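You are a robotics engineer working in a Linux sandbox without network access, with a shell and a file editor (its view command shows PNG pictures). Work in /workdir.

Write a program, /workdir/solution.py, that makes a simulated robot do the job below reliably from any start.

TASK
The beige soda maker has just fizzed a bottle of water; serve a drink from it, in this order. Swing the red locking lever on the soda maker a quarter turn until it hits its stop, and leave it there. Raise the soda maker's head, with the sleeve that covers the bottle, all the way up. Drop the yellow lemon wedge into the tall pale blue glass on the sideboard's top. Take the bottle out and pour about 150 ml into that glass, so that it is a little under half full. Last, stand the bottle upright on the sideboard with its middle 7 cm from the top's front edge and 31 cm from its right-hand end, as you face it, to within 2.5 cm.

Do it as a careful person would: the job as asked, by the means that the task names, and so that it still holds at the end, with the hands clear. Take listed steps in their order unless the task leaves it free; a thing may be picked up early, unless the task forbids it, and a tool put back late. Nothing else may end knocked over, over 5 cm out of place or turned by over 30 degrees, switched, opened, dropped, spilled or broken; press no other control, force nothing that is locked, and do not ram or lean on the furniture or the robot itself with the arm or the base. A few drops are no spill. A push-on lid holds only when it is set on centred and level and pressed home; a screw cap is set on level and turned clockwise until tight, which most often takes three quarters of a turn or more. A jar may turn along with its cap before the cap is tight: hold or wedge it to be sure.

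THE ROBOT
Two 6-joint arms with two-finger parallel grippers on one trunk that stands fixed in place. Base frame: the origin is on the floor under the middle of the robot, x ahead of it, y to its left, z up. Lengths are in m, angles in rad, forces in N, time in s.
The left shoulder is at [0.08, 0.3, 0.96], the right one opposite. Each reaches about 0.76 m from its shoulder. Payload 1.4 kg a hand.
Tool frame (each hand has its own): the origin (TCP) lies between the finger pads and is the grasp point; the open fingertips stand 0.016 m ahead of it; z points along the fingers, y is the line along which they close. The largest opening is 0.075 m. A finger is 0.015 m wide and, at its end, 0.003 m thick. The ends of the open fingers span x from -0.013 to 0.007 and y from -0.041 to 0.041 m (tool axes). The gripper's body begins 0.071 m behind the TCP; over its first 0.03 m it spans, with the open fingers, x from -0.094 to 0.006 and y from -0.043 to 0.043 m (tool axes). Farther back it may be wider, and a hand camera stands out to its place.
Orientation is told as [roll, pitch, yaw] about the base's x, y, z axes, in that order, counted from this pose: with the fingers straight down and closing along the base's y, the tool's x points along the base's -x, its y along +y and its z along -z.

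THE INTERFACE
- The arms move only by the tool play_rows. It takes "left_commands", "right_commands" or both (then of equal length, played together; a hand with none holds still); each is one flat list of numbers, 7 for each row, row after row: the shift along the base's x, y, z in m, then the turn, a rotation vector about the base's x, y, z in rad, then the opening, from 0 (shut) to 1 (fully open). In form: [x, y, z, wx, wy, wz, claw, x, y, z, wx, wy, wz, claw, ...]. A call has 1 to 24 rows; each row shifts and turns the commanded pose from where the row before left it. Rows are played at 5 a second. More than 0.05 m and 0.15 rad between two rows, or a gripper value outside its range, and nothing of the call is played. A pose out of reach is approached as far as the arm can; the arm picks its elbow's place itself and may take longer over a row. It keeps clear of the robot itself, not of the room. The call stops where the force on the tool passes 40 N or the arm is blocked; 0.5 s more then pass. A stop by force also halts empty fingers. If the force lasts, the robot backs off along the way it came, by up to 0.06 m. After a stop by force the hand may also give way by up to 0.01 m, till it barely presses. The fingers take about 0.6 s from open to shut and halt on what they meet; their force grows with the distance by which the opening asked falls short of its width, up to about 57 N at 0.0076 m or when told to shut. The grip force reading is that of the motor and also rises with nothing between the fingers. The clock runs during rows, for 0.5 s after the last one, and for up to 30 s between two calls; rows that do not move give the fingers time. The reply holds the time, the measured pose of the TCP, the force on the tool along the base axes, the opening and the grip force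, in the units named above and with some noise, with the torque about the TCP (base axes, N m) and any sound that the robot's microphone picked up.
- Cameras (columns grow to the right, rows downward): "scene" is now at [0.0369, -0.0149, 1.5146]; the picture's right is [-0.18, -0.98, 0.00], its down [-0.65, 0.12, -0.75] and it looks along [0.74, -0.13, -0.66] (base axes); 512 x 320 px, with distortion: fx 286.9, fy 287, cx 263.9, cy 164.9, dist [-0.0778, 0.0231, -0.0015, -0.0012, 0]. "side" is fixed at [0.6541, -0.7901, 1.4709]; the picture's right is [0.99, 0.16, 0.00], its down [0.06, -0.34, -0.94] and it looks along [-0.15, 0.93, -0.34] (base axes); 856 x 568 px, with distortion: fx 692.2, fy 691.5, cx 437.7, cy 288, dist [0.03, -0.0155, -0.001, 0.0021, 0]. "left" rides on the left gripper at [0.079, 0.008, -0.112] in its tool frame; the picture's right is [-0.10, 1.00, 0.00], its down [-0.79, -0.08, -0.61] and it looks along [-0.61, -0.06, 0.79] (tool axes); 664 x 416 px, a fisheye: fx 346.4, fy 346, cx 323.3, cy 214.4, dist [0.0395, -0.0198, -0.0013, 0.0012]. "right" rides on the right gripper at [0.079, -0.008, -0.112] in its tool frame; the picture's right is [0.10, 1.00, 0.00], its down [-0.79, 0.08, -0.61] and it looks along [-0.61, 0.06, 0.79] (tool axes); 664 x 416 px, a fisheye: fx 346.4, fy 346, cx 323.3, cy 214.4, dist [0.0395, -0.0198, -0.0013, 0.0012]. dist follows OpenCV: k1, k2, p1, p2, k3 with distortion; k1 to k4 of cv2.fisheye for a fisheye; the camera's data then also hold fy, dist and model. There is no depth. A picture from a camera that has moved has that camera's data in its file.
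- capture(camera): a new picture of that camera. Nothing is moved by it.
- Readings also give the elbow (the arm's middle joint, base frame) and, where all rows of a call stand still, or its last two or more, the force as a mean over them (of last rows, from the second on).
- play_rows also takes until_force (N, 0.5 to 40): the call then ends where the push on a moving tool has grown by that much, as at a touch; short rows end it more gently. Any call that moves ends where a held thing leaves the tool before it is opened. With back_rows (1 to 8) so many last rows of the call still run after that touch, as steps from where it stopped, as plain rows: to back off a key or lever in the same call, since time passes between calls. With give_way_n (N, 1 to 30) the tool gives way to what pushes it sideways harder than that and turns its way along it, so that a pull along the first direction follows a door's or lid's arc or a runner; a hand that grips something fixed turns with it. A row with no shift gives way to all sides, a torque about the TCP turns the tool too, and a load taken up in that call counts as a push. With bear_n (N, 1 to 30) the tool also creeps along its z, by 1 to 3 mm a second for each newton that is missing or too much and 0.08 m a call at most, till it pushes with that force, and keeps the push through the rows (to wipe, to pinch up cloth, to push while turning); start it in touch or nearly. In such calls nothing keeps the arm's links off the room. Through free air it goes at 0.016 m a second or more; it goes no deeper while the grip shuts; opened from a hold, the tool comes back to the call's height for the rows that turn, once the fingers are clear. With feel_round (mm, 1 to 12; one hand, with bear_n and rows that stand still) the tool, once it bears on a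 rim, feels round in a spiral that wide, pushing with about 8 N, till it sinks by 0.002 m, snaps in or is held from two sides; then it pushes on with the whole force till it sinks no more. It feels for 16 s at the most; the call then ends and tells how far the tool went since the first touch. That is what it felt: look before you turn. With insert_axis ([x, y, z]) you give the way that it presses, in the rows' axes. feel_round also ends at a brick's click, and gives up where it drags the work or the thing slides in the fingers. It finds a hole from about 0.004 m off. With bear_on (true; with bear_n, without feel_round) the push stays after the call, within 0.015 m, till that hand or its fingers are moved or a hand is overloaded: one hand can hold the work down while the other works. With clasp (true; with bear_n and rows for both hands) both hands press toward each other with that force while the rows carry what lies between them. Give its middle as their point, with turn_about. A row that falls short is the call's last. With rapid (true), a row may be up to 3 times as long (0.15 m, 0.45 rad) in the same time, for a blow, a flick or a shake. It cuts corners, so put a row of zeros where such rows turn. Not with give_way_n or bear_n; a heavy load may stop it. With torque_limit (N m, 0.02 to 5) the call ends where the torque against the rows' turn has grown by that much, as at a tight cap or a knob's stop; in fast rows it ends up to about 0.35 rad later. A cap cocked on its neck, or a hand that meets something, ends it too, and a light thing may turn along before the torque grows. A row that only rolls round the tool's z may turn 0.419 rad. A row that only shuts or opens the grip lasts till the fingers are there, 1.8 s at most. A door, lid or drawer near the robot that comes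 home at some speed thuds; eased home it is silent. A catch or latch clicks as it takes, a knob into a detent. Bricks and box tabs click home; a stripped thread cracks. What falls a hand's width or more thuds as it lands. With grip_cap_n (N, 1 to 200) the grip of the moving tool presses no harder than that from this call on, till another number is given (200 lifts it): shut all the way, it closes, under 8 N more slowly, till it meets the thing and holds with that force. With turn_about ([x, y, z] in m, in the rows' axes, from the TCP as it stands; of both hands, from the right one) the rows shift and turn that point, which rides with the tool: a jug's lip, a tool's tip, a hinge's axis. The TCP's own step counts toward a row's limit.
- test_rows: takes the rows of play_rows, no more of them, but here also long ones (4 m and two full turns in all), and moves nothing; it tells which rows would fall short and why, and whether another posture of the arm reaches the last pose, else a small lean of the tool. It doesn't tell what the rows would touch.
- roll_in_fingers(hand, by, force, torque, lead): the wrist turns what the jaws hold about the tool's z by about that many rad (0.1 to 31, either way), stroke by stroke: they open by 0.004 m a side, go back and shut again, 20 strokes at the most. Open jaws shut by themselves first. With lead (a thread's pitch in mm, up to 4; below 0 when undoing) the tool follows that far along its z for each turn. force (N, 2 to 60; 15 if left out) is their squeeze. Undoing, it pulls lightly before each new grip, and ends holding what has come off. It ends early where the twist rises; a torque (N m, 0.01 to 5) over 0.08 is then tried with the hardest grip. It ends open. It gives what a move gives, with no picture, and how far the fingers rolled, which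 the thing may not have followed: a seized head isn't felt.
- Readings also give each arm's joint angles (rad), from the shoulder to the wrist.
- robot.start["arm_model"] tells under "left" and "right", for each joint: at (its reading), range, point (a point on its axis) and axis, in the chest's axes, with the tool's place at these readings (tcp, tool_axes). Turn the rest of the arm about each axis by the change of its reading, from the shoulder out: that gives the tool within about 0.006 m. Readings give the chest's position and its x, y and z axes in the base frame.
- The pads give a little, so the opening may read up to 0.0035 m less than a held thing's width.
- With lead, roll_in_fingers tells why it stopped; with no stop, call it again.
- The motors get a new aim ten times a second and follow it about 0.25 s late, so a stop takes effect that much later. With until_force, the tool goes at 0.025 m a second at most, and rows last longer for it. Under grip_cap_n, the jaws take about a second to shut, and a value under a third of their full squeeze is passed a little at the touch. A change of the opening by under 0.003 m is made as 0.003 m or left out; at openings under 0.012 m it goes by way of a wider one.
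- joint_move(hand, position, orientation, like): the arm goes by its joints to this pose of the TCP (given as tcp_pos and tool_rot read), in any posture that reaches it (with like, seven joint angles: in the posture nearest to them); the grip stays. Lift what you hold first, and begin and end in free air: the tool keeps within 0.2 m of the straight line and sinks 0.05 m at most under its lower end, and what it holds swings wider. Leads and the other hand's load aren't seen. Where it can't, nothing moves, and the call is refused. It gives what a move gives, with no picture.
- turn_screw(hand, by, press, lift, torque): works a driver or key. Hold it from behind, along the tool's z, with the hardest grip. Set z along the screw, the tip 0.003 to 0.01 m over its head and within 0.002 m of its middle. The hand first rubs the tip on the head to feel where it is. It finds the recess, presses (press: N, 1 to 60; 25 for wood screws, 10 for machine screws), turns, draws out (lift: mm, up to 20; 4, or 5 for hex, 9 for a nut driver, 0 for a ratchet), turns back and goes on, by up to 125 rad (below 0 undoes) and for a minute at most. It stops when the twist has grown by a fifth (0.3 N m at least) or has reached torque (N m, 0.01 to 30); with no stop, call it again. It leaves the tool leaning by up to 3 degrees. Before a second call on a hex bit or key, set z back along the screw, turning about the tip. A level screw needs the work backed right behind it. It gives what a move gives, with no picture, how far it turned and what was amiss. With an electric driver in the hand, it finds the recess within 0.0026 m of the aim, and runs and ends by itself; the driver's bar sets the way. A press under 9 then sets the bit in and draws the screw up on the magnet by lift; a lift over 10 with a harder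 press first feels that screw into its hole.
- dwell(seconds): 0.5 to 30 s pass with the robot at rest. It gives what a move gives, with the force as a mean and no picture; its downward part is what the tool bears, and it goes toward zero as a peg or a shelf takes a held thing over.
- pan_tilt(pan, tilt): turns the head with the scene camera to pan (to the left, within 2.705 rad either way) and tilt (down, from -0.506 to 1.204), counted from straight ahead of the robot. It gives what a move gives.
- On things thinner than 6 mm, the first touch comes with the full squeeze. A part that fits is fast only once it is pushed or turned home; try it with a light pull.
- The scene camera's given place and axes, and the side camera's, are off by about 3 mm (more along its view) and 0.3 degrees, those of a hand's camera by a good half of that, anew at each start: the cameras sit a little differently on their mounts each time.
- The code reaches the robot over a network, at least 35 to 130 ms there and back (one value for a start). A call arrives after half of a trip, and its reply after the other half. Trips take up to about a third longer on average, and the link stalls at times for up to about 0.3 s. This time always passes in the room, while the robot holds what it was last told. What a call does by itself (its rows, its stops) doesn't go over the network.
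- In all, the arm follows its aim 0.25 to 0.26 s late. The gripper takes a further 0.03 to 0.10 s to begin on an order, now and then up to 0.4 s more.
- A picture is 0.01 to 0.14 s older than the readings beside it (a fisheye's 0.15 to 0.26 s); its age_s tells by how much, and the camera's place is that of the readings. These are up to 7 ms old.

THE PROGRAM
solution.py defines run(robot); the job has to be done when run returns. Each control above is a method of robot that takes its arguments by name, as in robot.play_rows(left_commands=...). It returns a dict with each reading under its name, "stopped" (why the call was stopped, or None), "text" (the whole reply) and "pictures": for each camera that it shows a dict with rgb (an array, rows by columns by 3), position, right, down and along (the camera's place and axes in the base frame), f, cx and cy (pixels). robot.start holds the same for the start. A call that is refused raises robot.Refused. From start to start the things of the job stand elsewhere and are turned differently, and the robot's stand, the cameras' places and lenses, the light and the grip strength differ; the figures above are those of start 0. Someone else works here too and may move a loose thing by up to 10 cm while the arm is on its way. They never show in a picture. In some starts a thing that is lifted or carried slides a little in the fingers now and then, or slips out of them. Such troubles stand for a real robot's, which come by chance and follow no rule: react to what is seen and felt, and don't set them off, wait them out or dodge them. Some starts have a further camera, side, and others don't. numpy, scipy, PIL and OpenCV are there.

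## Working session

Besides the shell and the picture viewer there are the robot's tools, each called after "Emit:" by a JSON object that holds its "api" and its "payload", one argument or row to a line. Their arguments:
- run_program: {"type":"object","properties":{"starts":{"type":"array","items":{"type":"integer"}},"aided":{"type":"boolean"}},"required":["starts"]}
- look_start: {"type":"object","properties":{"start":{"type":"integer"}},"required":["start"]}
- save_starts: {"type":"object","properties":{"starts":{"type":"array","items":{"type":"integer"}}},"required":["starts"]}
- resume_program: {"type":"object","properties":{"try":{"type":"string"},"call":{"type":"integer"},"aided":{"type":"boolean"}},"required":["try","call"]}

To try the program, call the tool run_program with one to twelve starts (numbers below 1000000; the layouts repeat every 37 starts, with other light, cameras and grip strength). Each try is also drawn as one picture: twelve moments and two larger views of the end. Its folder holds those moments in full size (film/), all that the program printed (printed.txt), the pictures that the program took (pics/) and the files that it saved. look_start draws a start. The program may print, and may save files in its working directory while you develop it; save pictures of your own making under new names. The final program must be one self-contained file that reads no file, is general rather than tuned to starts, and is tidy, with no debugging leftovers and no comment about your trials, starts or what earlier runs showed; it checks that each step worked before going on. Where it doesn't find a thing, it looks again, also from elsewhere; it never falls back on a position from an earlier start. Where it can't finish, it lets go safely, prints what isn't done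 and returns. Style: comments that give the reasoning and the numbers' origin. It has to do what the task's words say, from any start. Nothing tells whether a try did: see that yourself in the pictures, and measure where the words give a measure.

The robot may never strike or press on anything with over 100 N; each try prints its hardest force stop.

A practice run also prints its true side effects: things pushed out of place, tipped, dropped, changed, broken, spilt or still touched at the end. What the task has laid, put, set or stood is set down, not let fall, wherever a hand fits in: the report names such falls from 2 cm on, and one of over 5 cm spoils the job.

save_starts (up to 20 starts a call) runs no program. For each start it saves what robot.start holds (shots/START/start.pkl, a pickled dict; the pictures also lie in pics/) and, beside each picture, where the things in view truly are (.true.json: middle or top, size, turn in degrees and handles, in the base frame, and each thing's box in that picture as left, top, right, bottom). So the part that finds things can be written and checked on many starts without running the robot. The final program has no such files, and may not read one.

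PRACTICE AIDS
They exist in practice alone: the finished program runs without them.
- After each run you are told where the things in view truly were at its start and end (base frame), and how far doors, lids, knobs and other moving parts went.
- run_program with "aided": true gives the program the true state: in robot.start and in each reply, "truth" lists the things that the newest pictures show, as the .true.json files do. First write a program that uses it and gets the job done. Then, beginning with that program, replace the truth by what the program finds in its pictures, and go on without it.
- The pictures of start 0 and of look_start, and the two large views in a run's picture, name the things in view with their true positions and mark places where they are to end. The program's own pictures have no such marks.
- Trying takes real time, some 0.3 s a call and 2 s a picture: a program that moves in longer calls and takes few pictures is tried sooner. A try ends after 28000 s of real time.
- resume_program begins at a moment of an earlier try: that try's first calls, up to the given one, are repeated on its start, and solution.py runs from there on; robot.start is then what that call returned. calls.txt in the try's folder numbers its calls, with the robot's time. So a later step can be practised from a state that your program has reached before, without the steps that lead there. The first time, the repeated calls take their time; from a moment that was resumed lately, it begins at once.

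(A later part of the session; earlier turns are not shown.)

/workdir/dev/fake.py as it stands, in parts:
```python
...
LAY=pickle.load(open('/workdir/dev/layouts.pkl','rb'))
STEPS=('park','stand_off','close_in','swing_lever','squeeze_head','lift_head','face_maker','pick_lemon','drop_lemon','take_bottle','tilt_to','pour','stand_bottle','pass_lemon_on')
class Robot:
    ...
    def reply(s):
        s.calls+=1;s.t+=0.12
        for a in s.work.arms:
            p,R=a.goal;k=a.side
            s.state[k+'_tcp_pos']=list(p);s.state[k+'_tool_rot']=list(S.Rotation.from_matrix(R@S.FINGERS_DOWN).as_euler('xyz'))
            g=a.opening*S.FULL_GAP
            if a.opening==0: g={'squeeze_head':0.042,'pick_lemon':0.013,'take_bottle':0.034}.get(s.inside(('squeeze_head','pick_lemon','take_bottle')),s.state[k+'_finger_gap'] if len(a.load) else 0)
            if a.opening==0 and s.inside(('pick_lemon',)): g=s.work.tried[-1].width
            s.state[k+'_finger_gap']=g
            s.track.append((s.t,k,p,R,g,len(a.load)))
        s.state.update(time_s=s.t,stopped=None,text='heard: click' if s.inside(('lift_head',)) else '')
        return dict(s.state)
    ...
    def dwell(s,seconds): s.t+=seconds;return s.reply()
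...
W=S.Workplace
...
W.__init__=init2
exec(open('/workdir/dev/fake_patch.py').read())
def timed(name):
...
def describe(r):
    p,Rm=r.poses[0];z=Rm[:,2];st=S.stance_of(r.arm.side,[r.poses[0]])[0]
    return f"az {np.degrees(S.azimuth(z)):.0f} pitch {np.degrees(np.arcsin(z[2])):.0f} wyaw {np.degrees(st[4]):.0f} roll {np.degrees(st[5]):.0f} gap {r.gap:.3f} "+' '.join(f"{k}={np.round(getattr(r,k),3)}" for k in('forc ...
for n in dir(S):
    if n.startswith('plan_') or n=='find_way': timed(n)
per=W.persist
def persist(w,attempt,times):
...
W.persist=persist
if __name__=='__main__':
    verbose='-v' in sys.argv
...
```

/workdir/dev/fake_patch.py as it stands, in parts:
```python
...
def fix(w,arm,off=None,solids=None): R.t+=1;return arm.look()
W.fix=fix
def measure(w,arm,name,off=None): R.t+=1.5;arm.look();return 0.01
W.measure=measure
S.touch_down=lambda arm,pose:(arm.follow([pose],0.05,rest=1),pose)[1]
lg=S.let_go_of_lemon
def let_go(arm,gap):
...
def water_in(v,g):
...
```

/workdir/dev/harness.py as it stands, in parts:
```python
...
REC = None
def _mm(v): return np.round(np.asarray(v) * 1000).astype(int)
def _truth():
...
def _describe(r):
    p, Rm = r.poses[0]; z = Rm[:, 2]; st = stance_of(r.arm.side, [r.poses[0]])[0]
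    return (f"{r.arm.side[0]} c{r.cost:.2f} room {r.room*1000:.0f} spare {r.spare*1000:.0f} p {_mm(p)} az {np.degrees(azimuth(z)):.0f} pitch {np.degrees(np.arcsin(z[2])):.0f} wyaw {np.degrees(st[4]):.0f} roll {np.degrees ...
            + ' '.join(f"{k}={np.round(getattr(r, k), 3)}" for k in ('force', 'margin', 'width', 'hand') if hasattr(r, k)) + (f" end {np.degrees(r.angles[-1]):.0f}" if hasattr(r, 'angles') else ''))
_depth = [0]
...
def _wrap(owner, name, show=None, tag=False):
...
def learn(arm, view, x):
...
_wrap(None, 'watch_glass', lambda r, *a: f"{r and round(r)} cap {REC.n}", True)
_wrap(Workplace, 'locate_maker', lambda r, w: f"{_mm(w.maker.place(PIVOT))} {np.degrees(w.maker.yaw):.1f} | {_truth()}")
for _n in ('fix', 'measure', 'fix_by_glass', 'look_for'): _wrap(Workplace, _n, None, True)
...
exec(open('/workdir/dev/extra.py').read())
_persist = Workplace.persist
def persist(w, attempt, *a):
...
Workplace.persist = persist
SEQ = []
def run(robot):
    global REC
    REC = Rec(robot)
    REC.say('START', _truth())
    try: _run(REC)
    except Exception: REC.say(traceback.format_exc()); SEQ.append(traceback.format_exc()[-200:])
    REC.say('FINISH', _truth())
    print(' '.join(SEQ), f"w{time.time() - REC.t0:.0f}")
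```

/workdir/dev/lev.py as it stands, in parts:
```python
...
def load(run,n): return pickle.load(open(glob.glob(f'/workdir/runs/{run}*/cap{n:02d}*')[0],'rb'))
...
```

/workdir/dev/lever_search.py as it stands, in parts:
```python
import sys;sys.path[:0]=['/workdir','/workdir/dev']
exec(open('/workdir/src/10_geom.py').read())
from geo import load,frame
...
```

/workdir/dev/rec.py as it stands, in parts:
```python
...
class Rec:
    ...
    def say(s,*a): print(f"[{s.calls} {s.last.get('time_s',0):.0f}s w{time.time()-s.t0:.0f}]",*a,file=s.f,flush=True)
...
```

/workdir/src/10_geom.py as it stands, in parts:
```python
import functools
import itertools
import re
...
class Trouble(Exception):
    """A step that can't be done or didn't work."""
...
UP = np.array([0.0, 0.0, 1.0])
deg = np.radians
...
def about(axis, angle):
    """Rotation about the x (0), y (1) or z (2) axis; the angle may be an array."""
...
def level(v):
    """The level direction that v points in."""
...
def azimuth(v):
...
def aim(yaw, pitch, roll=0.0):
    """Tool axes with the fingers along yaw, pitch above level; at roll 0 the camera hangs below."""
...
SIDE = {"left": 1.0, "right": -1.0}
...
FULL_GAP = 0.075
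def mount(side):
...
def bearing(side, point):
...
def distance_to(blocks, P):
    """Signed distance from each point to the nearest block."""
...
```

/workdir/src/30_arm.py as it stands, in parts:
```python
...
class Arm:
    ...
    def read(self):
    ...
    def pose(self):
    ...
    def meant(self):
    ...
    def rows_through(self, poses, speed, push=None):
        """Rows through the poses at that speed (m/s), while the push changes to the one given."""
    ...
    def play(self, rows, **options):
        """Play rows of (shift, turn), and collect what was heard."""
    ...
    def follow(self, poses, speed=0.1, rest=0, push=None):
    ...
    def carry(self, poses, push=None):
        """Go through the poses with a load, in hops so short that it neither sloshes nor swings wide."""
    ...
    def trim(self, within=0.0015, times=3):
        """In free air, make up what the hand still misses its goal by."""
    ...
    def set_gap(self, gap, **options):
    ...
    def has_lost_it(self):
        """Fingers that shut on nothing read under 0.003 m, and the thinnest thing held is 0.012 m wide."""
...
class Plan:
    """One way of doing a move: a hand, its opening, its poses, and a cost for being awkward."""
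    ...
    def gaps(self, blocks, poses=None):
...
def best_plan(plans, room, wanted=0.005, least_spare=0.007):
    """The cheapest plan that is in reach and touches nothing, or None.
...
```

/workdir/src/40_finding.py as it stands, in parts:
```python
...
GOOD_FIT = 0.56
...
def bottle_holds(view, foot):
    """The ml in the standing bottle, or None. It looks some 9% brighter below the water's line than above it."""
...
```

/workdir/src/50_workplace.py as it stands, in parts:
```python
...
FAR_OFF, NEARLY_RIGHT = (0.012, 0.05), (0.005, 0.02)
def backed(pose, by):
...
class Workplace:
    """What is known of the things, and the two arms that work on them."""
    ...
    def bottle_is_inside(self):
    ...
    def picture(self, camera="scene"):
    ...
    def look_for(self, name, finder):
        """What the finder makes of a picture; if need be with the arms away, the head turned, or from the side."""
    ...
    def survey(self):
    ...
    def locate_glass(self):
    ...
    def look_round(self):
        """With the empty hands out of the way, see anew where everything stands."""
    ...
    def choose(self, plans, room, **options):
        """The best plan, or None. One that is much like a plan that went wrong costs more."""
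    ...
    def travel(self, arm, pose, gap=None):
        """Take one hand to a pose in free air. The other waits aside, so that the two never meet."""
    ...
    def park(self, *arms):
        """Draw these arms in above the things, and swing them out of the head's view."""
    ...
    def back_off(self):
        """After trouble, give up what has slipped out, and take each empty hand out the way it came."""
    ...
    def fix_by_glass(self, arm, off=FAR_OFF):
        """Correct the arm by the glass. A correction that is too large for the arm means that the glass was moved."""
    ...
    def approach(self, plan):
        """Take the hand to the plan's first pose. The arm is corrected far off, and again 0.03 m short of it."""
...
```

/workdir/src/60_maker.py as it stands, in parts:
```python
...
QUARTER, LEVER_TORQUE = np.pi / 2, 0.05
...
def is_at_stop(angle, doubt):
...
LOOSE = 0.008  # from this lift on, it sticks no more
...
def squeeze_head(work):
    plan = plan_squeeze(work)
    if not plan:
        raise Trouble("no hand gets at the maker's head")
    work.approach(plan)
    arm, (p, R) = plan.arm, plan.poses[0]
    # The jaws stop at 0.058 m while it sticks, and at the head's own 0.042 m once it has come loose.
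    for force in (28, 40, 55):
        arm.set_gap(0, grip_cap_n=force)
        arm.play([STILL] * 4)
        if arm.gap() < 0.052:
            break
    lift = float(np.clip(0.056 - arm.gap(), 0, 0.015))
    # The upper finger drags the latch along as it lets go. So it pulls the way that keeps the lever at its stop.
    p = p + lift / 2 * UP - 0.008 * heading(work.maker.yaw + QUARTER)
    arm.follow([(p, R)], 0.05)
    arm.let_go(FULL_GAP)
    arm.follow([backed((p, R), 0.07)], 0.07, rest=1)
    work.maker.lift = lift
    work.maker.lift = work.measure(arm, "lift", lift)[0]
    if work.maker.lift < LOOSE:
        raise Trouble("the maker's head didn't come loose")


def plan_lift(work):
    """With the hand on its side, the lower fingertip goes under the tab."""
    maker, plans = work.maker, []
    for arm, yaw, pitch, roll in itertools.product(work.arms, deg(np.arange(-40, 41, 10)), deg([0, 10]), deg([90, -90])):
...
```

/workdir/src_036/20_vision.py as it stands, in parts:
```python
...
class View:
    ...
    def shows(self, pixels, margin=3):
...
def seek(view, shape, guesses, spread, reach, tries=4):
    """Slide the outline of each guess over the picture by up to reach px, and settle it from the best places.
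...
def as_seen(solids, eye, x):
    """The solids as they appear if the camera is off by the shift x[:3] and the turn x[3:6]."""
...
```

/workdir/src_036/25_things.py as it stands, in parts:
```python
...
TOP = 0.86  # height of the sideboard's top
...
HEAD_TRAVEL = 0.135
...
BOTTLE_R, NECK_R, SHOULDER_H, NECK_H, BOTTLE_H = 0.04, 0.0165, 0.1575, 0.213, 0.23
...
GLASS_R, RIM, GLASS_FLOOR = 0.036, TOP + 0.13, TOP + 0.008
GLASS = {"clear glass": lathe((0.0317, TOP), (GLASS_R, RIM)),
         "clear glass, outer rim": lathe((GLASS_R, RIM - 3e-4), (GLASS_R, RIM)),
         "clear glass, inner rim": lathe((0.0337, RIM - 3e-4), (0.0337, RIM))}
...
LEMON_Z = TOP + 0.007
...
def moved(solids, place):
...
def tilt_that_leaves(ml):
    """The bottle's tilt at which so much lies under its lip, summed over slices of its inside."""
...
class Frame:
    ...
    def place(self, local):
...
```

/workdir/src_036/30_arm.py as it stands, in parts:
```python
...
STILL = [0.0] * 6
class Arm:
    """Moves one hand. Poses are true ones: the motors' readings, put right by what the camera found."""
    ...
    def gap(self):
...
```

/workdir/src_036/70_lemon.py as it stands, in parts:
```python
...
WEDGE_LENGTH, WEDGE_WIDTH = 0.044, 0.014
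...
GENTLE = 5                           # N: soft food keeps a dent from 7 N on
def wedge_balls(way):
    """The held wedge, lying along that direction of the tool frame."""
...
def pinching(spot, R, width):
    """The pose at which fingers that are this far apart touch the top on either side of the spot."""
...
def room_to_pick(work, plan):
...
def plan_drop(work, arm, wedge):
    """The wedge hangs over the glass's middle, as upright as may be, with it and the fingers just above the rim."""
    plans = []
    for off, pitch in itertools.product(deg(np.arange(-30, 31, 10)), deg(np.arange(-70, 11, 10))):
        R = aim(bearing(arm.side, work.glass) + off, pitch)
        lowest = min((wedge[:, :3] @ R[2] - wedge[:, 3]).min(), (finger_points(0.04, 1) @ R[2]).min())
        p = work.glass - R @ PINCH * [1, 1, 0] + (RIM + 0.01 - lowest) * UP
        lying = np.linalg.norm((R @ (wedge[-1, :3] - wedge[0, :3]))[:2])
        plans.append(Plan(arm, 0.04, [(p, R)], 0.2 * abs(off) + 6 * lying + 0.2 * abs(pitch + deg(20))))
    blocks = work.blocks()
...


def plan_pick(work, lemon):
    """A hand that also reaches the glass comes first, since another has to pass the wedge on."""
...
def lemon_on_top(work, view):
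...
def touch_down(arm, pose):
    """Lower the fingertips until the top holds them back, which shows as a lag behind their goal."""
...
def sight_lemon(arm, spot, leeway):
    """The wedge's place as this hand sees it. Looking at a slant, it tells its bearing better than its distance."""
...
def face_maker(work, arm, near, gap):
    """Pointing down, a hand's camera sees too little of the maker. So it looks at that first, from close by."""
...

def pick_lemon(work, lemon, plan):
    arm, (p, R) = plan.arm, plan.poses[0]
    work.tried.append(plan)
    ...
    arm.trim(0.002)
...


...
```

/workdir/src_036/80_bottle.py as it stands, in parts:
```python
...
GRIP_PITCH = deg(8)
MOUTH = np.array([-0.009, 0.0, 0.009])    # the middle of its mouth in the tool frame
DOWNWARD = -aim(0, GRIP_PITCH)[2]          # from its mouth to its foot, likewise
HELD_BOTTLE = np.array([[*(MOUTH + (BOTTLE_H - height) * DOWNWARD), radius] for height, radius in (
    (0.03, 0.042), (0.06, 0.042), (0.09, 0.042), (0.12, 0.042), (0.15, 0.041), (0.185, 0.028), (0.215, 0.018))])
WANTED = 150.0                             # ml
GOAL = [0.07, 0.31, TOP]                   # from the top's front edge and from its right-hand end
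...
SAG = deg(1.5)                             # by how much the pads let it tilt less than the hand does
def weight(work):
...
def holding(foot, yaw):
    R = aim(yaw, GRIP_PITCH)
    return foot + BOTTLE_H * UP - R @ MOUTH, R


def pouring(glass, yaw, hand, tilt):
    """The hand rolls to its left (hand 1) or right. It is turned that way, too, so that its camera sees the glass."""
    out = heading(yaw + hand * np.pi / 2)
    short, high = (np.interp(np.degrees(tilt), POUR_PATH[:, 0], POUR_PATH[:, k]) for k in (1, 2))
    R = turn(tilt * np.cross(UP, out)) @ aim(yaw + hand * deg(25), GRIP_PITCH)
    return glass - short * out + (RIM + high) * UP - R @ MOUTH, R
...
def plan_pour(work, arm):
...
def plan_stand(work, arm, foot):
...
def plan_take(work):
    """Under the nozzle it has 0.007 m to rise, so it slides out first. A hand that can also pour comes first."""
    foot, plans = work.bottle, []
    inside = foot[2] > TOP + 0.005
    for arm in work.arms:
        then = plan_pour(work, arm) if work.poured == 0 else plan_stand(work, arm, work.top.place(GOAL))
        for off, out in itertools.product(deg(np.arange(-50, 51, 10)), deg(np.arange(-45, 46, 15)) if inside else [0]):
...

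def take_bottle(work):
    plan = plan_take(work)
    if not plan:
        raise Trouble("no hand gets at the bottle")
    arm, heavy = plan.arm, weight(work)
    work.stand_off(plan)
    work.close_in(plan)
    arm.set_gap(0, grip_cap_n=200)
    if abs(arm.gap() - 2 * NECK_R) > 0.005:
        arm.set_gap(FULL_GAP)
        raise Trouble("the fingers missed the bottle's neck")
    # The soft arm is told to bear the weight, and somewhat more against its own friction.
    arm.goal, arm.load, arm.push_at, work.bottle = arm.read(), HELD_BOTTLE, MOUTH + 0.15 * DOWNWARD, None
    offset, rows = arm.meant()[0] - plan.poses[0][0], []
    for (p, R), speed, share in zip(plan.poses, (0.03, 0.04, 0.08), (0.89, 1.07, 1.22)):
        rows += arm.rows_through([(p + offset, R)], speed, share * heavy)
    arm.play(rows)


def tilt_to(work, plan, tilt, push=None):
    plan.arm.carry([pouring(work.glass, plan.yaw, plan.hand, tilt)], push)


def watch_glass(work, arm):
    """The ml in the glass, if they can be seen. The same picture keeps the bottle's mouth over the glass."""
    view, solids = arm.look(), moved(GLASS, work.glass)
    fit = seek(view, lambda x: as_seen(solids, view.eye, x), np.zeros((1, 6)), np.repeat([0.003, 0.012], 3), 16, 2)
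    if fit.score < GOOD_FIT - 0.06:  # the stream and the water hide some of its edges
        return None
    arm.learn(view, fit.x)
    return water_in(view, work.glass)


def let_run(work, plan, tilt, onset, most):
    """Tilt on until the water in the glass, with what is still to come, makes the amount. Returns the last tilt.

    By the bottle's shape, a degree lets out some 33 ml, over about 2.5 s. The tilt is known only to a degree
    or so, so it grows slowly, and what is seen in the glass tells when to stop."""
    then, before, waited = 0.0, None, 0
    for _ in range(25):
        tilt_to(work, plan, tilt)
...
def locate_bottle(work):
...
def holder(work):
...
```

```bash
cd /workdir && python3 - <<'EOF'
p='/workdir/src/10_geom.py';s=open(p).read()
s=s.replace("import functools\n","import collections\nimport contextlib\nimport functools\n")
open(p,'w').write(s)

p='/workdir/src/60_maker.py';s=open(p).read()
s=s.replace('''        raise Trouble("the maker's head didn't come loose")
''','''        raise Trouble("the maker's head didn't come loose")
    with contextlib.suppress(Trouble):  # from here the flag may be hard to make out
        angle, doubt = work.measure(arm, "lever", QUARTER)
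        if not is_at_stop(angle, doubt):
            work.maker.lever = min(angle, deg(80))
''')
open(p,'w').write(s)

p='/workdir/src/70_lemon.py';s=open(p).read()
s=s.replace('''    plans = []
    for off, pitch in itertools.product(deg(np.arange(-30, 31, 10)), deg(np.arange(-70, 11, 10))):''','''    plans = []
    for off, pitch in itertools.product(deg(np.arange(-30, 31, 10)), deg(np.arange(-70, -9, 10))):''')
s=s.replace("0.2 * abs(pitch + deg(20))))","0.3 * abs(pitch + deg(30))))")
a=s.index("def pick_lemon(")
s=s[:a]+'''def pick_lemon(work):
    lemon = work.look_for("the lemon wedge", lambda view: lemon_on_top(work, view))
    plan = work.plan = work.pick = plan_pick(work, lemon)
    if not plan:
        raise Trouble("no hand gets at the lemon wedge")
    arm, (p, R) = plan.arm, plan.poses[0]
    start = backed((p + 0.06 * UP, R), 0.05)
    face_maker(work, arm, start[0], plan.gap)
    work.travel(arm, start, plan.gap)
    spot = sight_lemon(arm, lemon.origin, 0.03)
    arm.follow([(pinching(spot, R, plan.width)[0] + 0.03 * UP, R)], 0.08)
    arm.trim(0.002)
    p, _ = touch_down(arm, pinching(sight_lemon(arm, spot, 0.015), R, plan.width))
    sink = (plan.gap - plan.width) / 2 * abs(R[2, 1])  # on a slope, the lower finger rises as it closes
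    arm.follow([(p - (0.002 + sink) * UP, R)], 0.05)
    arm.set_gap(0, grip_cap_n=GENTLE)
    arm.play([STILL] * 2)
    if abs(arm.gap() - plan.width) > 0.009 or arm.gap() < 0.007:
        arm.let_go(plan.gap)
    else:
        arm.holds, arm.load = "wedge", wedge_balls(plan.way)
    arm.follow([(p + 0.07 * UP, R)], 0.08, rest=1)
    if not arm.holds or arm.has_lost_it():
        raise Trouble("the fingers missed the lemon wedge")


def plan_handover(work, arm):
    """A place to lay the wedge where the other hand gets it, pointing the way that hand comes."""
    pick, other, plans = work.pick, work.other(arm), []
    for a, b, turned in itertools.product((0.04, 0.08, 0.12), np.arange(0.1, 0.7, 0.04), deg(np.arange(-90, 91, 15))):
        spot, R = work.top.place([a, b, 0]), about(2, turned) @ pick.poses[0][1]
        toward = bearing(other.side, spot)
        spare = other.spare([pinching(spot, aim(toward, deg(-50)), WEDGE_WIDTH)])[0]
        cost = np.exp(-max(spare, 0) / 0.03) + np.sin(azimuth(R @ pick.way) - toward) ** 2 + 0.1 * abs(turned)
        p, _ = pinching(spot, R, pick.width)
        if spare > 0.01 and distance_to(work.blocks("top"), spot + LEMON_Z * UP) > 0.06:
            plans.append(Plan(arm, pick.gap, [(p, R), (p + 0.06 * UP, R)], cost))
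    return work.choose(plans, lambda plan: room_to_pick(work, plan), wanted=0.01)


def lay_lemon_down(work, plan):
    arm, (p, R) = plan.arm, plan.poses[0]
    work.plan = plan
    work.travel(arm, (p + 0.06 * UP, R))
    arm.follow([(p + 0.025 * UP, R)], 0.08)
    arm.trim(0.002)
    p, R = touch_down(arm, (p, R))
    arm.follow([(p, R)], 0.05)
    arm.let_go(plan.gap)
    arm.follow([(p + 0.07 * UP, R)], 0.08)
    work.park(arm)


def drop_lemon(work, plan):
    """Correct the hand by the glass from a little short of it, then open the fingers over it."""
    arm, (p, R) = plan.arm, plan.poses[0]
    work.plan, ahead = plan, level(R[:, 2])
    looks = [Plan(arm, 0.02, [(work.glass - back * ahead + (RIM + up) * UP, aim(azimuth(ahead), deg(pitch)))],
                  abs(up - 0.05) + abs(back - 0.09) + 0.005 * abs(pitch + 35))
             for back in (0.09, 0.12, 0.15) for up in (0.05, 0.07, 0.09) for pitch in (-45, -35, -25)]
    blocks = work.blocks()
    look = best_plan(looks, lambda look: look.gaps(blocks).min() - 0.025, 0.01)
    if not look:
        raise Trouble("the hand can't look at the glass")
    work.travel(arm, look.poses[0])
    work.fix_by_glass(arm)
    arm.follow([(p + 0.015 * UP - 0.04 * ahead, R)], 0.1, rest=1)
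    work.fix_by_glass(arm, NEARLY_RIGHT)
    arm.follow([(p + 0.01 * UP, R)], 0.05)
    arm.trim(0.003)
    arm.follow([(p, R)], 0.05, rest=1)
    if arm.has_lost_it():
        raise Trouble("the lemon wedge slipped out")
    arm.let_go(arm.gap() + 0.025)
    arm.follow([(p + 0.03 * UP - 0.08 * ahead, R)], 0.1)
    work.park(arm)


def serve_lemon(work):
    if not work.holder("wedge"):
        pick_lemon(work)
    arm = work.holder("wedge")
    plan = plan_drop(work, arm, arm.load)
    if not plan:
        plan = plan_handover(work, arm)
        if not plan:
            raise Trouble("the lemon wedge can't be brought to the glass")
        return lay_lemon_down(work, plan)
    drop_lemon(work, plan)
    empty = work.glass_floor
    work.locate_glass()
    if np.subtract(*np.percentile(work.glass_floor - empty, [85, 15])) < 0.1:
        try:
            work.look_for("the lemon wedge", lambda view: lemon_on_top(work, view))
        except Trouble:
            print("The lemon wedge was let go over the glass, but is to be seen neither in it nor beside it.")
        else:
            raise Trouble("the lemon wedge fell beside the glass")
    work.lemon_served = True
'''
open(p,'w').write(s)

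p='/workdir/src/80_bottle.py';s=open(p).read()
s=s.replace("MOUTH = np.array([-0.009, 0.0, 0.009])","MOUTH = np.array([-0.009, 0.0, 0.005])")
s=s.replace('''    """The hand rolls to its left (hand 1) or right. It is turned that way, too, so that its camera sees the glass."""''','''    """The hand rolls to its left (hand 1) or right. Tilted any other way, the bottle would swivel in the fingers."""''')
s=s.replace("aim(yaw + hand * deg(25), GRIP_PITCH)","aim(yaw, GRIP_PITCH)")
s=s.replace("then = plan_pour(work, arm) if work.poured == 0 else plan_stand(work, arm, work.top.place(GOAL))","then = plan_stand(work, arm, work.top.place(GOAL)) if is_poured(work) else plan_pour(work, arm)")
s=s.replace("    foot, plans = work.bottle, []\n    inside = foot[2] > TOP + 0.005\n","    foot, inside, plans = work.bottle, work.bottle_is_inside(), []\n")
a=s.index("def take_bottle(")
s=s[:a]+'''def take_bottle(work):
    plan = plan_take(work)
    if not plan:
        raise Trouble("no hand gets at the bottle")
    arm, heavy = plan.arm, weight(work)
    work.approach(plan)
    arm.set_gap(0, grip_cap_n=200)
    if abs(arm.gap() - 2 * NECK_R) > 0.005:
        raise Trouble("the fingers missed the bottle's neck")
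    # The soft arm is told to bear the weight, and somewhat more against its own friction.
    arm.holds, arm.load, arm.push_at = "bottle", HELD_BOTTLE, MOUTH + 0.15 * DOWNWARD
    arm.goal, work.bottle = arm.read(), None
    offset, rows = arm.meant()[0] - plan.poses[0][0], []
    for (p, R), speed, share in zip(plan.poses, (0.03, 0.04, 0.08), (0.89, 1.07, 1.22)):
        rows += arm.rows_through([(p + offset, R)], speed, share * heavy)
    arm.play(rows)


def tilt_to(work, plan, tilt, push=None):
    plan.arm.carry([pouring(work.glass, plan.yaw, plan.hand, tilt)], push)


def watch_glass(work, arm):
    """The ml in the glass, or None if no water shows. The same picture keeps the bottle's mouth over the glass."""
    view, solids = arm.look(), moved(GLASS, work.glass)
    fit = seek(view, lambda x: as_seen(solids, view.eye, x), np.zeros((1, 6)), np.repeat([0.003, 0.012], 3), 16, 2)
    if fit.score < GOOD_FIT - 0.06:  # the stream and the water hide some of its edges
        raise Trouble("the glass went out of sight")
    arm.learn(view, fit.x)
    return water_in(view, work.glass)


def let_run(work, plan, tilt, onset, most):
    """Tilt on until the water in the glass, with what is still to come, makes the amount. Returns the last tilt.

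    By the bottle's shape, a degree lets out some 33 ml, over about 2.5 s. The tilt is known only to a degree
    or so, so it grows slowly, and what is seen in the glass tells when to stop."""
    then, before, waited = 0.0, None, 0
    for _ in range(25):
        tilt_to(work, plan, tilt)
        ml, now = watch_glass(work, plan.arm), plan.arm.readings["time_s"]
        if ml:
            work.poured, rate = ml, np.clip((ml - before) / (now - then), 0, 30) if before else 15
            if ml + 0.7 * rate > WANTED:
                break
            if ml + 2.5 * rate < WANTED + 10:
                tilt += deg(0.6)
        elif tilt < most:
            tilt = min(tilt + deg(1.5 if tilt < onset else 0.7), most)
        elif (waited := waited + 1) > 2:
            break
        then, before = now, ml
    return tilt


def pour(work, plan):
    arm, full = plan.arm, work.fill + work.poured
    onset, most = tilt_that_leaves(work.fill) + SAG, tilt_that_leaves(full - WANTED) + SAG + deg(1.2)
    steps = [tilt for tilt in deg([30, 55]) if tilt < onset - deg(20)]
    work.plan = plan
    work.travel(arm, plan.poses[0])
    try:
        for tilt in steps + [onset - deg(14)]:
            tilt_to(work, plan, tilt)
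        work.fix_by_glass(arm)
        tilt_to(work, plan, onset - deg(7))
        arm.trim(0.005, 2)
        tilt = onset - deg(2)
        # Each round ends with a look at still water. If none shows yet, the bottle tilts less than the hand.
        for further in deg([0, 2, 4, 6]):
            tilt = let_run(work, plan, tilt, onset, most + further)
            tilt_to(work, plan, tilt - deg(8))
            arm.robot.dwell(seconds=0.7)
            work.poured = watch_glass(work, arm) or work.poured
            if work.poured > WANTED - 15:
                break
            tilt -= deg(0.3)
    finally:
        work.fill = full - work.poured
        if not arm.has_lost_it():
            for tilt in steps[::-1] + [0]:
                tilt_to(work, plan, tilt, 1.25 * weight(work))
    if not is_poured(work):
        raise Trouble("too little water shows in the glass")


def stand_bottle(work, plan):
    arm, (p, R) = plan.arm, plan.poses[0]
    work.plan = plan
    work.travel(arm, plan.poses[1])
    work.fix(arm, FAR_OFF)
    arm.carry([(p + 0.02 * UP, R)])
    arm.trim(0.006, 2)
    work.fix(arm)
    # With the push taken off, the bottle's own weight sets it down.
    down, pushes = (p - 0.002 * UP, R), (arm.push, 1.5 * UP, -0.5 * UP)
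    arm.play([row for push in pushes for row in arm.rows_through([down], 0.04, push)] + [STILL])
    p, R = arm.pose()
    work.bottle = (p + R @ MOUTH) * [1, 1, 0] + TOP * UP
    arm.let_go(FULL_GAP)
    arm.follow([(p - 0.1 * level(R[:, 2]) + 0.02 * UP, R)], 0.1, push=0 * UP)
    work.park(arm)
    work.locate_bottle()


def plan_stand_aside(work, arm, for_other=True):
    """A place to stand the bottle for the while, apart from where it is to end, and in reach of the other hand."""
    spots = [work.top.place([a, b, TOP]) for a in (0.06, 0.09, 0.12) for b in np.arange(0.08, 0.7, 0.03)]
    blocks, hands, pairs = work.blocks("top"), [arm, work.other(arm) if for_other else arm], []
    for foot in spots:
        if np.linalg.norm(foot - work.top.place(GOAL)) > 0.055 and distance_to(blocks, foot + 0.01 * UP) > 0.06:
            pairs.append([plan_stand(work, hand, foot) for hand in hands])
    return min(filter(all, pairs), key=lambda pair: pair[0].cost + pair[1].cost, default=[None])[0]


def is_poured(work):
    return work.poured > WANTED - 25


def pour_drink(work):
    if not work.holder("bottle"):
        take_bottle(work)
    arm = work.holder("bottle")
    plan = plan_pour(work, arm)
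    if plan:
        return pour(work, plan)
    plan = plan_stand_aside(work, arm)
    if not plan:
        raise Trouble("the bottle can't be brought to the glass")
    stand_bottle(work, plan)


def is_in_place(work):
    """Of the 0.025 m allowed, 0.009 m are kept back for the errors in seeing the bottle and the top's corner."""
    return work.bottle is not None and np.linalg.norm(work.bottle - work.top.place(GOAL)) < 0.016


def put_bottle_in_place(work):
    if not work.holder("bottle"):
        take_bottle(work)
    arm = work.holder("bottle")
    plan = plan_stand(work, arm, work.top.place(GOAL)) or plan_stand_aside(work, arm)
    if not plan:
        raise Trouble("the bottle can't be brought to its place")
    stand_bottle(work, plan)
'''
open(p,'w').write(s)
EOF
cat > src/90_run.py <<'EOF'


# ---------------------------------------------------------------- the job

Step = collections.namedtuple("Step", "name is_done attempt goes")
STEPS = [Step("swing the lever to its stop", lambda work: work.maker.lever == QUARTER, swing_lever, 8),
         Step("loosen the maker's head", lambda work: work.maker.lift >= LOOSE, squeeze_head, 4),
         Step("raise the maker's head", lambda work: work.maker.lift == HEAD_TRAVEL, lift_head, 4),
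         Step("drop the lemon wedge into the glass", lambda work: work.lemon_served, serve_lemon, 7),
         Step("pour the drink", is_poured, pour_drink, 5),
         Step("stand the bottle in its place", is_in_place, put_bottle_in_place, 4)]


def steps_left(work):
    return [step for step in STEPS if work.maker is None or not step.is_done(work)]


def work_through(work):
    """Always go at the first step that isn't done, so that one which came undone is done again before the next."""
    goes, reason = collections.Counter(), "it didn't work"
    while steps_left(work):
        step, work.plan = steps_left(work)[0], None
        if goes[step] == step.goes:
            raise Trouble(reason)
        goes[step] += 1
        try:
            step.attempt(work)
            work.failed = []
        except Trouble as trouble:
            reason = str(trouble)
            work.failed += [work.plan] if work.plan else []
            with contextlib.suppress(Trouble):  # the next go, with what is known so far, may still work
                work.back_off()
                work.look_round()


def clear_hands(work):
    """Set down what a hand still holds, and take both hands away."""
    work.failed = []
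    with contextlib.suppress(Trouble):
        if work.holder("wedge"):
            lay_lemon_down(work, work.pick)
        if arm := work.holder("bottle"):
            plan = plan_stand(work, arm, work.top.place(GOAL)) or plan_stand_aside(work, arm, for_other=False)
            if plan:
                stand_bottle(work, plan)
    with contextlib.suppress(Trouble):
        work.park(*work.arms)


def run(robot):
    work = Workplace(robot)
    try:
        work.survey()
        work_through(work)
    except Trouble as trouble:
        print(f"Not done: {'; '.join(step.name for step in steps_left(work))}. Reason: {trouble}.")
    clear_hands(work)
EOF
python3 - <<'EOF'
import re
p='/workdir/dev/harness.py';s=open(p).read()
a=s.index("_persist = Workplace.persist");b=s.index("SEQ = []")
s=s[:a]+'''def _logged(attempt):
    def at(w):
        REC.say('BEGIN', attempt.__name__); WORK[:] = [w]
        try: attempt(w)
        except Trouble as e: REC.say('TROUBLE', attempt.__name__, e, '|', _truth()); SEQ.append(f"{attempt.__name__}!({e})"); raise
        REC.say('END', attempt.__name__, '|', _truth()); SEQ.append(f"{attempt.__name__[:5]}{REC.last['time_s']:.0f}")
        if attempt.__name__ in ('swing_lever', 'squeeze_head') and 'soda maker catch' in REC.T: SEQ[-1] += f"<{REC.T['soda maker catch']['now']:.0f}>"
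    return at
STEPS[:] = [s._replace(attempt=_logged(globals()[s.attempt.__name__])) for s in STEPS[:globals().get('LAST', 9)]]
WORK = []
'''+s[b:]
s=s.replace('''    REC.say('FINISH', _truth())''','''    w = WORK and WORK[0]
    if w and w.poured and w.bottle is not None:
        left = bottle_holds(w.picture(), w.bottle)
        SEQ.append(f"| seen {w.poured:.0f} ml, bottle {w.fill + w.poured:.0f} -> {left and round(left)}")
        g = REC.T.get('goal of soda bottle')
        if g: SEQ.append(f"goal err {_mm(w.top.place(GOAL) - g['centre'])[:2]}")
    REC.say('FINISH', _truth())''')
s=s.replace("for k in ('force', 'margin', 'width', 'hand') if hasattr(r, k))","for k in ('margin', 'width', 'hand') if hasattr(r, k)) + (f' F {np.linalg.norm(r.pushes, axis=1).round(1)}' if hasattr(r, 'pushes') else '')")
s=s.replace("_wrap(Workplace, 'locate_maker'","_wrap(Workplace, 'locate_glass', lambda r, w: f\"floor change {np.subtract(*np.percentile(w.glass_floor - _floor.pop(), [85, 15])) if _floor else 0:.2f}\" + (_floor.append(w.glass_floor) or ''))\n_floor = []\n_wrap(Workplace, 'locate_maker'")
open(p,'w').write(s)
p='/workdir/dev/fake.py';s=open(p).read()
a=s.index("per=W.persist");b=s.index("if __name__")
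s=s[:a]+'''def logged(attempt):
    def at(w):
        try: r=attempt(w)
        except S.Trouble as e: R.log.append(f"{attempt.__name__} TROUBLE {e}");R.bad.append(str(e));raise
        R.log.append(f"{attempt.__name__} t={R.t:.0f}");R.seq.append(f"{attempt.__name__[:5]}:{R.t:.0f}");return r
    return at
S.STEPS[:]=[s._replace(attempt=logged(s.attempt)) for s in S.STEPS[:int(__import__('os').environ.get('LAST',9))]]
'''+s[b:]
s=s.replace("s.work.tried[-1].width","s.work.pick.width").replace("'close_in'","'approach'").replace("'pass_lemon_on'","'lay_lemon_down'")
s=s.replace("for k in('force','margin','width','hand') if hasattr(r,k))","for k in('margin','width','hand') if hasattr(r,k))+(f' F {np.linalg.norm(r.pushes,axis=1).round(1)}' if hasattr(r,'pushes') else '')")
s=s.replace("p,R=a.goal;k=a.side","p,R=a.goal;k=a.side;pl=S.about(2,-S.SIDE[k]*S.PLAY*a.slack[0]);p,R=S.mount(k)+pl@(p-S.mount(k)),pl@R")
open(p,'w').write(s)
p='/workdir/dev/fake_patch.py';s=open(p).read()
s=s.replace("def measure(w,arm,name,off=None): R.t+=1.5;arm.look();return 0.01","def measure(w,arm,name,expected,off=None): R.t+=1.5;arm.look();return expected,0.01")
a=s.index("lg=S.let_go_of_lemon");b=s.index("S.seek=")
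s=s[:a]+'''lg=S.Arm.let_go
def let_go(arm,gap):
    p,Rm=arm.pose()
    if arm.holds=='wedge': R.L['lemon']=None if p[2]>0.95 else (*(p+Rm@S.PINCH)[:2],S.azimuth(Rm@(arm.load[-1,:3]-arm.load[0,:3])))
    lg(arm,gap)
S.Arm.let_go=let_go
S.floor_colours=lambda v,g:np.arange(10.)*(R.L['lemon'] is None)
'''+s[b:]
open(p,'w').write(s)
EOF
time bash dev/all.sh; python3 /tmp/sumf.py plan_lever
```

```text
built
0 t 193 cpu 5 swing:29 squee:51 lift_:79 serve:113 pour_:169 put_b:193 
1 t 178 cpu 6 swing:28 squee:53 lift_:80 serve:116 pour_:164 put_b:178 
2 t 205 cpu 8 swing:29 swing:49 squee:71 lift_:93 serve:129 pour_:185 put_b:205 
3 t 209 cpu 10 swing:29 swing:49 squee:71 lift_:93 serve:129 pour_:186 put_b:209 
4 t 191 cpu 9 swing:30 squee:53 lift_:81 serve:114 pour_:169 put_b:191 
5 t 199 cpu 9 swing:30 squee:52 lift_:80 serve:115 pour_:173 put_b:199 
6 t 205 cpu 9 swing:30 squee:53 lift_:81 serve:118 pour_:175 put_b:205 
7 t 200 cpu 10 swing:31 squee:57 lift_:84 serve:120 pour_:177 put_b:200 
8 t 199 cpu 9 swing:30 squee:53 lift_:82 serve:121 pour_:174 put_b:199 
9 t 213 cpu 14 swing:31 swing:54 squee:76 lift_:99 serve:139 pour_:194 put_b:213 
10 t 197 cpu 7 swing:28 squee:48 lift_:74 serve:112 pour_:170 put_b:197 {'reach 4 pick_lemon'}
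11 t 224 cpu 10 swing:29 swing:56 squee:81 lift_:107 serve:142 pour_:199 put_b:224 
12 t 194 cpu 9 swing:30 squee:53 lift_:83 serve:118 pour_:174 put_b:194 
13 t 213 cpu 8 swing:28 swing:47 squee:68 lift_:95 serve:132 pour_:190 put_b:213 
14 t 187 cpu 4 swing:26 squee:48 lift_:74 serve:107 pour_:162 put_b:187 
15 t 202 cpu 8 swing:29 squee:52 lift_:80 serve:115 pour_:173 put_b:202 
16 t 195 cpu 6 swing:27 squee:50 lift_:78 serve:114 pour_:171 put_b:195 
17 t 199 cpu 8 swing:29 squee:51 lift_:77 serve:115 pour_:171 put_b:199 
18 t 208 cpu 8 swing:29 swing:49 squee:71 lift_:93 serve:127 pour_:185 put_b:208 
19 t 196 cpu 8 swing:30 squee:53 lift_:81 serve:117 pour_:174 put_b:196 
20 t 179 cpu 6 swing:25 squee:46 lift_:68 serve:102 pour_:156 put_b:179 
21 t 205 cpu 11 swing:31 squee:54 lift_:84 serve:120 pour_:179 put_b:205 
22 t 192 cpu 9 swing:29 squee:50 lift_:78 serve:113 pour_:170 put_b:192 
23 t 200 cpu 10 swing:30 squee:54 lift_:82 serve:117 pour_:175 put_b:200 
24 t 198 cpu 10 swing:30 squee:56 lift_:83 serve:121 pour_:176 put_b:198 
25 t 200 cpu 9 swing:30 squee:50 lift_:76 serve:115 pour_:174 put_b:200 
26 t 244 cpu 14 swing:31 swing:53 squee:75 lift_:98 serve:131 serve:164 pour_:220 put_b:244 
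27 t 212 cpu 8 swing:28 swing:47 squee:69 lift_:95 serve:131 pour_:190 put_b:212 
28 t 197 cpu 10 swing:30 squee:53 lift_:81 serve:116 pour_:173 put_b:197 
29 t 191 cpu 9 swing:30 squee:52 lift_:80 serve:115 pour_:171 put_b:191 
30 t 198 cpu 9 swing:30 squee:52 lift_:79 serve:115 pour_:173 put_b:198 
31 t 195 cpu 9 swing:31 squee:53 lift_:81 serve:115 pour_:172 put_b:195 
32 t 199 cpu 10 swing:30 squee:53 lift_:81 serve:115 pour_:174 put_b:199 
33 t 202 cpu 10 swing:31 squee:54 lift_:83 serve:121 pour_:178 put_b:202 {'reach 3 pick_lemon'}
34 t 201 cpu 12 swing:32 squee:58 lift_:85 serve:121 pour_:177 put_b:201 
35 t 200 cpu 11 swing:31 squee:54 lift_:84 serve:119 pour_:176 put_b:200 
36 t 213 cpu 11 swing:30 swing:51 squee:73 lift_:95 serve:130 pour_:189 put_b:213 
== plan_lever
 0 r c0.85 room 10 spare 7 az 29 pitch 26 wyaw 0 roll 30 gap 0.075  F [2.1 2.3 2.4 2.5 2.6 2.5] end 90
 1 r c0.11 room 11 spare 80 az 24 pitch -0 wyaw 4 roll 60 gap 0.000  F [2.  2.  2.  2.  2.  2.4] end 90
 2 l c0.84 room 8 spare 25 az -14 pitch -0 wyaw 15 roll 90 gap 0.000  F [2.4 2.6 2.6 2.7 2.8 3.3] end 62 || l c0.41 room 10 spare 29 az -14 pitch -0 wyaw 9 roll 0 gap 0.075  F [3.1 3.3 3.5 3.8 4.  4.1] end 90
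 3 l c0.85 room 10 spare 27 az 11 pitch 18 wyaw 39 roll -15 gap 0.000  F [2.  2.  2.  2.1 2.3 2.6] end 62 || l c0.43 room 10 spare 28 az -14 pitch -0 wyaw 9 roll 0 gap 0.075  F [3.2 3.3 3.5 3.8 4.  4.1] end 90
 4 r c0.25 room 10 spare 37 az 22 pitch 18 wyaw 6 roll 62 gap 0.000  F [2.  2.1 2.3 2.4 2.5 2.8] end 90
 5 r c0.32 room 10 spare 26 az 25 pitch 18 wyaw 4 roll 31 gap 0.000  F [2.  2.1 2.3 2.4 2.6 2.8] end 90
 6 r c0.41 room 10 spare 20 az 27 pitch 26 wyaw 4 roll 32 gap 0.000  F [2.  2.1 2.3 2.4 2.6 2.6] end 90
 7 r c0.12 room 11 spare 83 az 26 pitch -0 wyaw 11 roll 60 gap 0.000  F [2.  2.  2.  2.  2.  2.4] end 90
 8 r c0.12 room 11 spare 64 az 20 pitch -0 wyaw 4 roll 60 gap 0.000  F [2.  2.  2.  2.  2.1 2.4] end 90
 9 l c0.84 room 8 spare 24 az -14 pitch -0 wyaw 15 roll 90 gap 0.000  F [2.4 2.6 2.6 2.7 2.8 3.3] end 62 || l c0.42 room 10 spare 29 az -14 pitch -0 wyaw 9 roll 0 gap 0.075  F [3.1 3.3 3.5 3.8 4.  4.1] end 90
10 r c0.15 room 10 spare 50 az 2 pitch -0 wyaw -4 roll -60 gap 0.000  F [2.  2.  2.  2.1 2.5 2.8] end 90
11 l c1.52 room 6 spare 14 az -14 pitch 26 wyaw 12 roll 96 gap 0.075  F [3.1 3.3 3.4 3.5 3.5 3.8] end 52 || l c1.78 room 1 spare 3 az 1 pitch -0 wyaw 19 roll -90 gap 0.075  F [2.7 2.6 3.  3.  3.1 3.4] end 90
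12 r c0.13 room 11 spare 53 az 18 pitch -0 wyaw 4 roll 60 gap 0.000  F [2.  2.  2.  2.  2.2 2.4] end 90
13 l c1.26 room 8 spare 14 az -15 pitch 18 wyaw 7 roll 92 gap 0.075  F [2.4 2.5 2.6 2.6 2.6 2.8] end 52 || l c1.46 room 0 spare 14 az -5 pitch 10 wyaw 16 roll 33 gap 0.075  F [2.9 3.  2.9 2.7 3.2 3.1] end 90
14 r c0.51 room 9 spare 23 az 24 pitch 26 wyaw 13 roll 37 gap 0.075  F [2.2 2.3 2.4 2.5 2.6 2.5] end 90
15 r c0.46 room 10 spare 17 az 22 pitch 18 wyaw -1 roll 60 gap 0.000  F [2.  2.1 2.3 2.4 2.5 2.8] end 90
16 r c0.25 room 10 spare 35 az 23 pitch 18 wyaw 6 roll 62 gap 0.000  F [2.  2.1 2.3 2.4 2.5 2.8] end 90
17 r c0.23 room 10 spare 47 az 24 pitch 18 wyaw 11 roll 34 gap 0.000  F [2.  2.1 2.3 2.4 2.6 2.8] end 90
18 l c0.80 room 8 spare 28 az -13 pitch -0 wyaw 15 roll 90 gap 0.000  F [2.4 2.6 2.6 2.7 2.8 3.2] end 62 || l c0.40 room 10 spare 32 az -13 pitch -0 wyaw 9 roll 0 gap 0.075  F [3.1 3.3 3.5 3.8 4.  4.1] end 90
19 r c0.80 room 10 spare 8 az 29 pitch 26 wyaw 0 roll 30 gap 0.075  F [2.1 2.3 2.4 2.5 2.6 2.5] end 90
20 r c0.14 room 10 spare 93 az -22 pitch -0 wyaw 7 roll -30 gap 0.000  F [2.  2.  2.2 2.4 2.7 3.5] end 90
21 r c0.12 room 11 spare 65 az 20 pitch -0 wyaw 4 roll 60 gap 0.000  F [2.  2.  2.  2.  2.1 2.4] end 90
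22 r c0.24 room 10 spare 40 az 26 pitch 18 wyaw 8 roll 3 gap 0.000  F [2.1 2.2 2.3 2.3 2.3 2.4] end 90
23 r c0.25 room 10 spare 36 az 23 pitch 18 wyaw 6 roll 62 gap 0.000  F [2.  2.1 2.3 2.4 2.5 2.8] end 90
24 r c0.11 room 11 spare 84 az 25 pitch -0 wyaw 4 roll 60 gap 0.000  F [2.  2.  2.  2.  2.  2.4] end 90
25 r c0.14 room 10 spare 99 az 8 pitch -0 wyaw -5 roll -60 gap 0.000  F [2.  2.  2.  2.  2.4 2.6] end 90
26 l c0.81 room 8 spare 27 az -13 pitch -0 wyaw 15 roll 90 gap 0.000  F [2.4 2.6 2.6 2.7 2.8 3.2] end 62 || l c0.40 room 10 spare 31 az -13 pitch -0 wyaw 9 roll 0 gap 0.075  F [3.1 3.3 3.5 3.8 4.  4.1] end 90
27 l c1.27 room 8 spare 13 az -15 pitch 18 wyaw 7 roll 92 gap 0.075  F [2.4 2.5 2.6 2.6 2.6 2.8] end 52 || l c1.47 room 0 spare 13 az -5 pitch 10 wyaw 16 roll 33 gap 0.075  F [2.9 3.  2.9 2.7 3.2 3.1] end 90
28 r c0.55 room 10 spare 17 az 28 pitch 26 wyaw 0 roll 30 gap 0.075  F [2.1 2.3 2.4 2.5 2.6 2.5] end 90
29 r c0.44 room 10 spare 18 az 27 pitch 26 wyaw 4 roll 32 gap 0.000  F [2.  2.1 2.3 2.4 2.6 2.6] end 90
30 r c0.23 room 10 spare 44 az 25 pitch 18 wyaw 11 roll 34 gap 0.000  F [2.  2.1 2.3 2.4 2.6 2.8] end 90
31 r c0.64 room 10 spare 13 az 28 pitch 26 wyaw 0 roll 30 gap 0.075  F [2.1 2.3 2.4 2.5 2.6 2.5] end 90
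32 r c0.33 room 10 spare 25 az 25 pitch 18 wyaw 4 roll 31 gap 0.000  F [2.  2.1 2.3 2.4 2.6 2.8] end 90
33 r c0.12 room 11 spare 63 az 20 pitch -0 wyaw 4 roll 60 gap 0.000  F [2.  2.  2.  2.  2.1 2.4] end 90
34 r c0.12 room 11 spare 70 az 21 pitch -0 wyaw 4 roll 60 gap 0.000  F [2.  2.  2.  2.  2.1 2.4] end 90
35 r c0.13 room 11 spare 61 az 19 pitch -0 wyaw 4 roll 60 gap 0.000  F [2.  2.  2.  2.  2.2 2.4] end 90
36 l c0.73 room 9 spare 33 az -11 pitch -0 wyaw 15 roll 90 gap 0.000  F [2.4 2.5 2.6 2.7 2.7 3.1] end 62 || l c0.38 room 10 spare 36 az -11 pitch -0 wyaw 9 roll 0 gap 0.075  F [3.1 3.2 3.4 3.7 3.9 4.1] end 90
real	3m19.736s
user	6m17.780s
sys	0m4.163s
```

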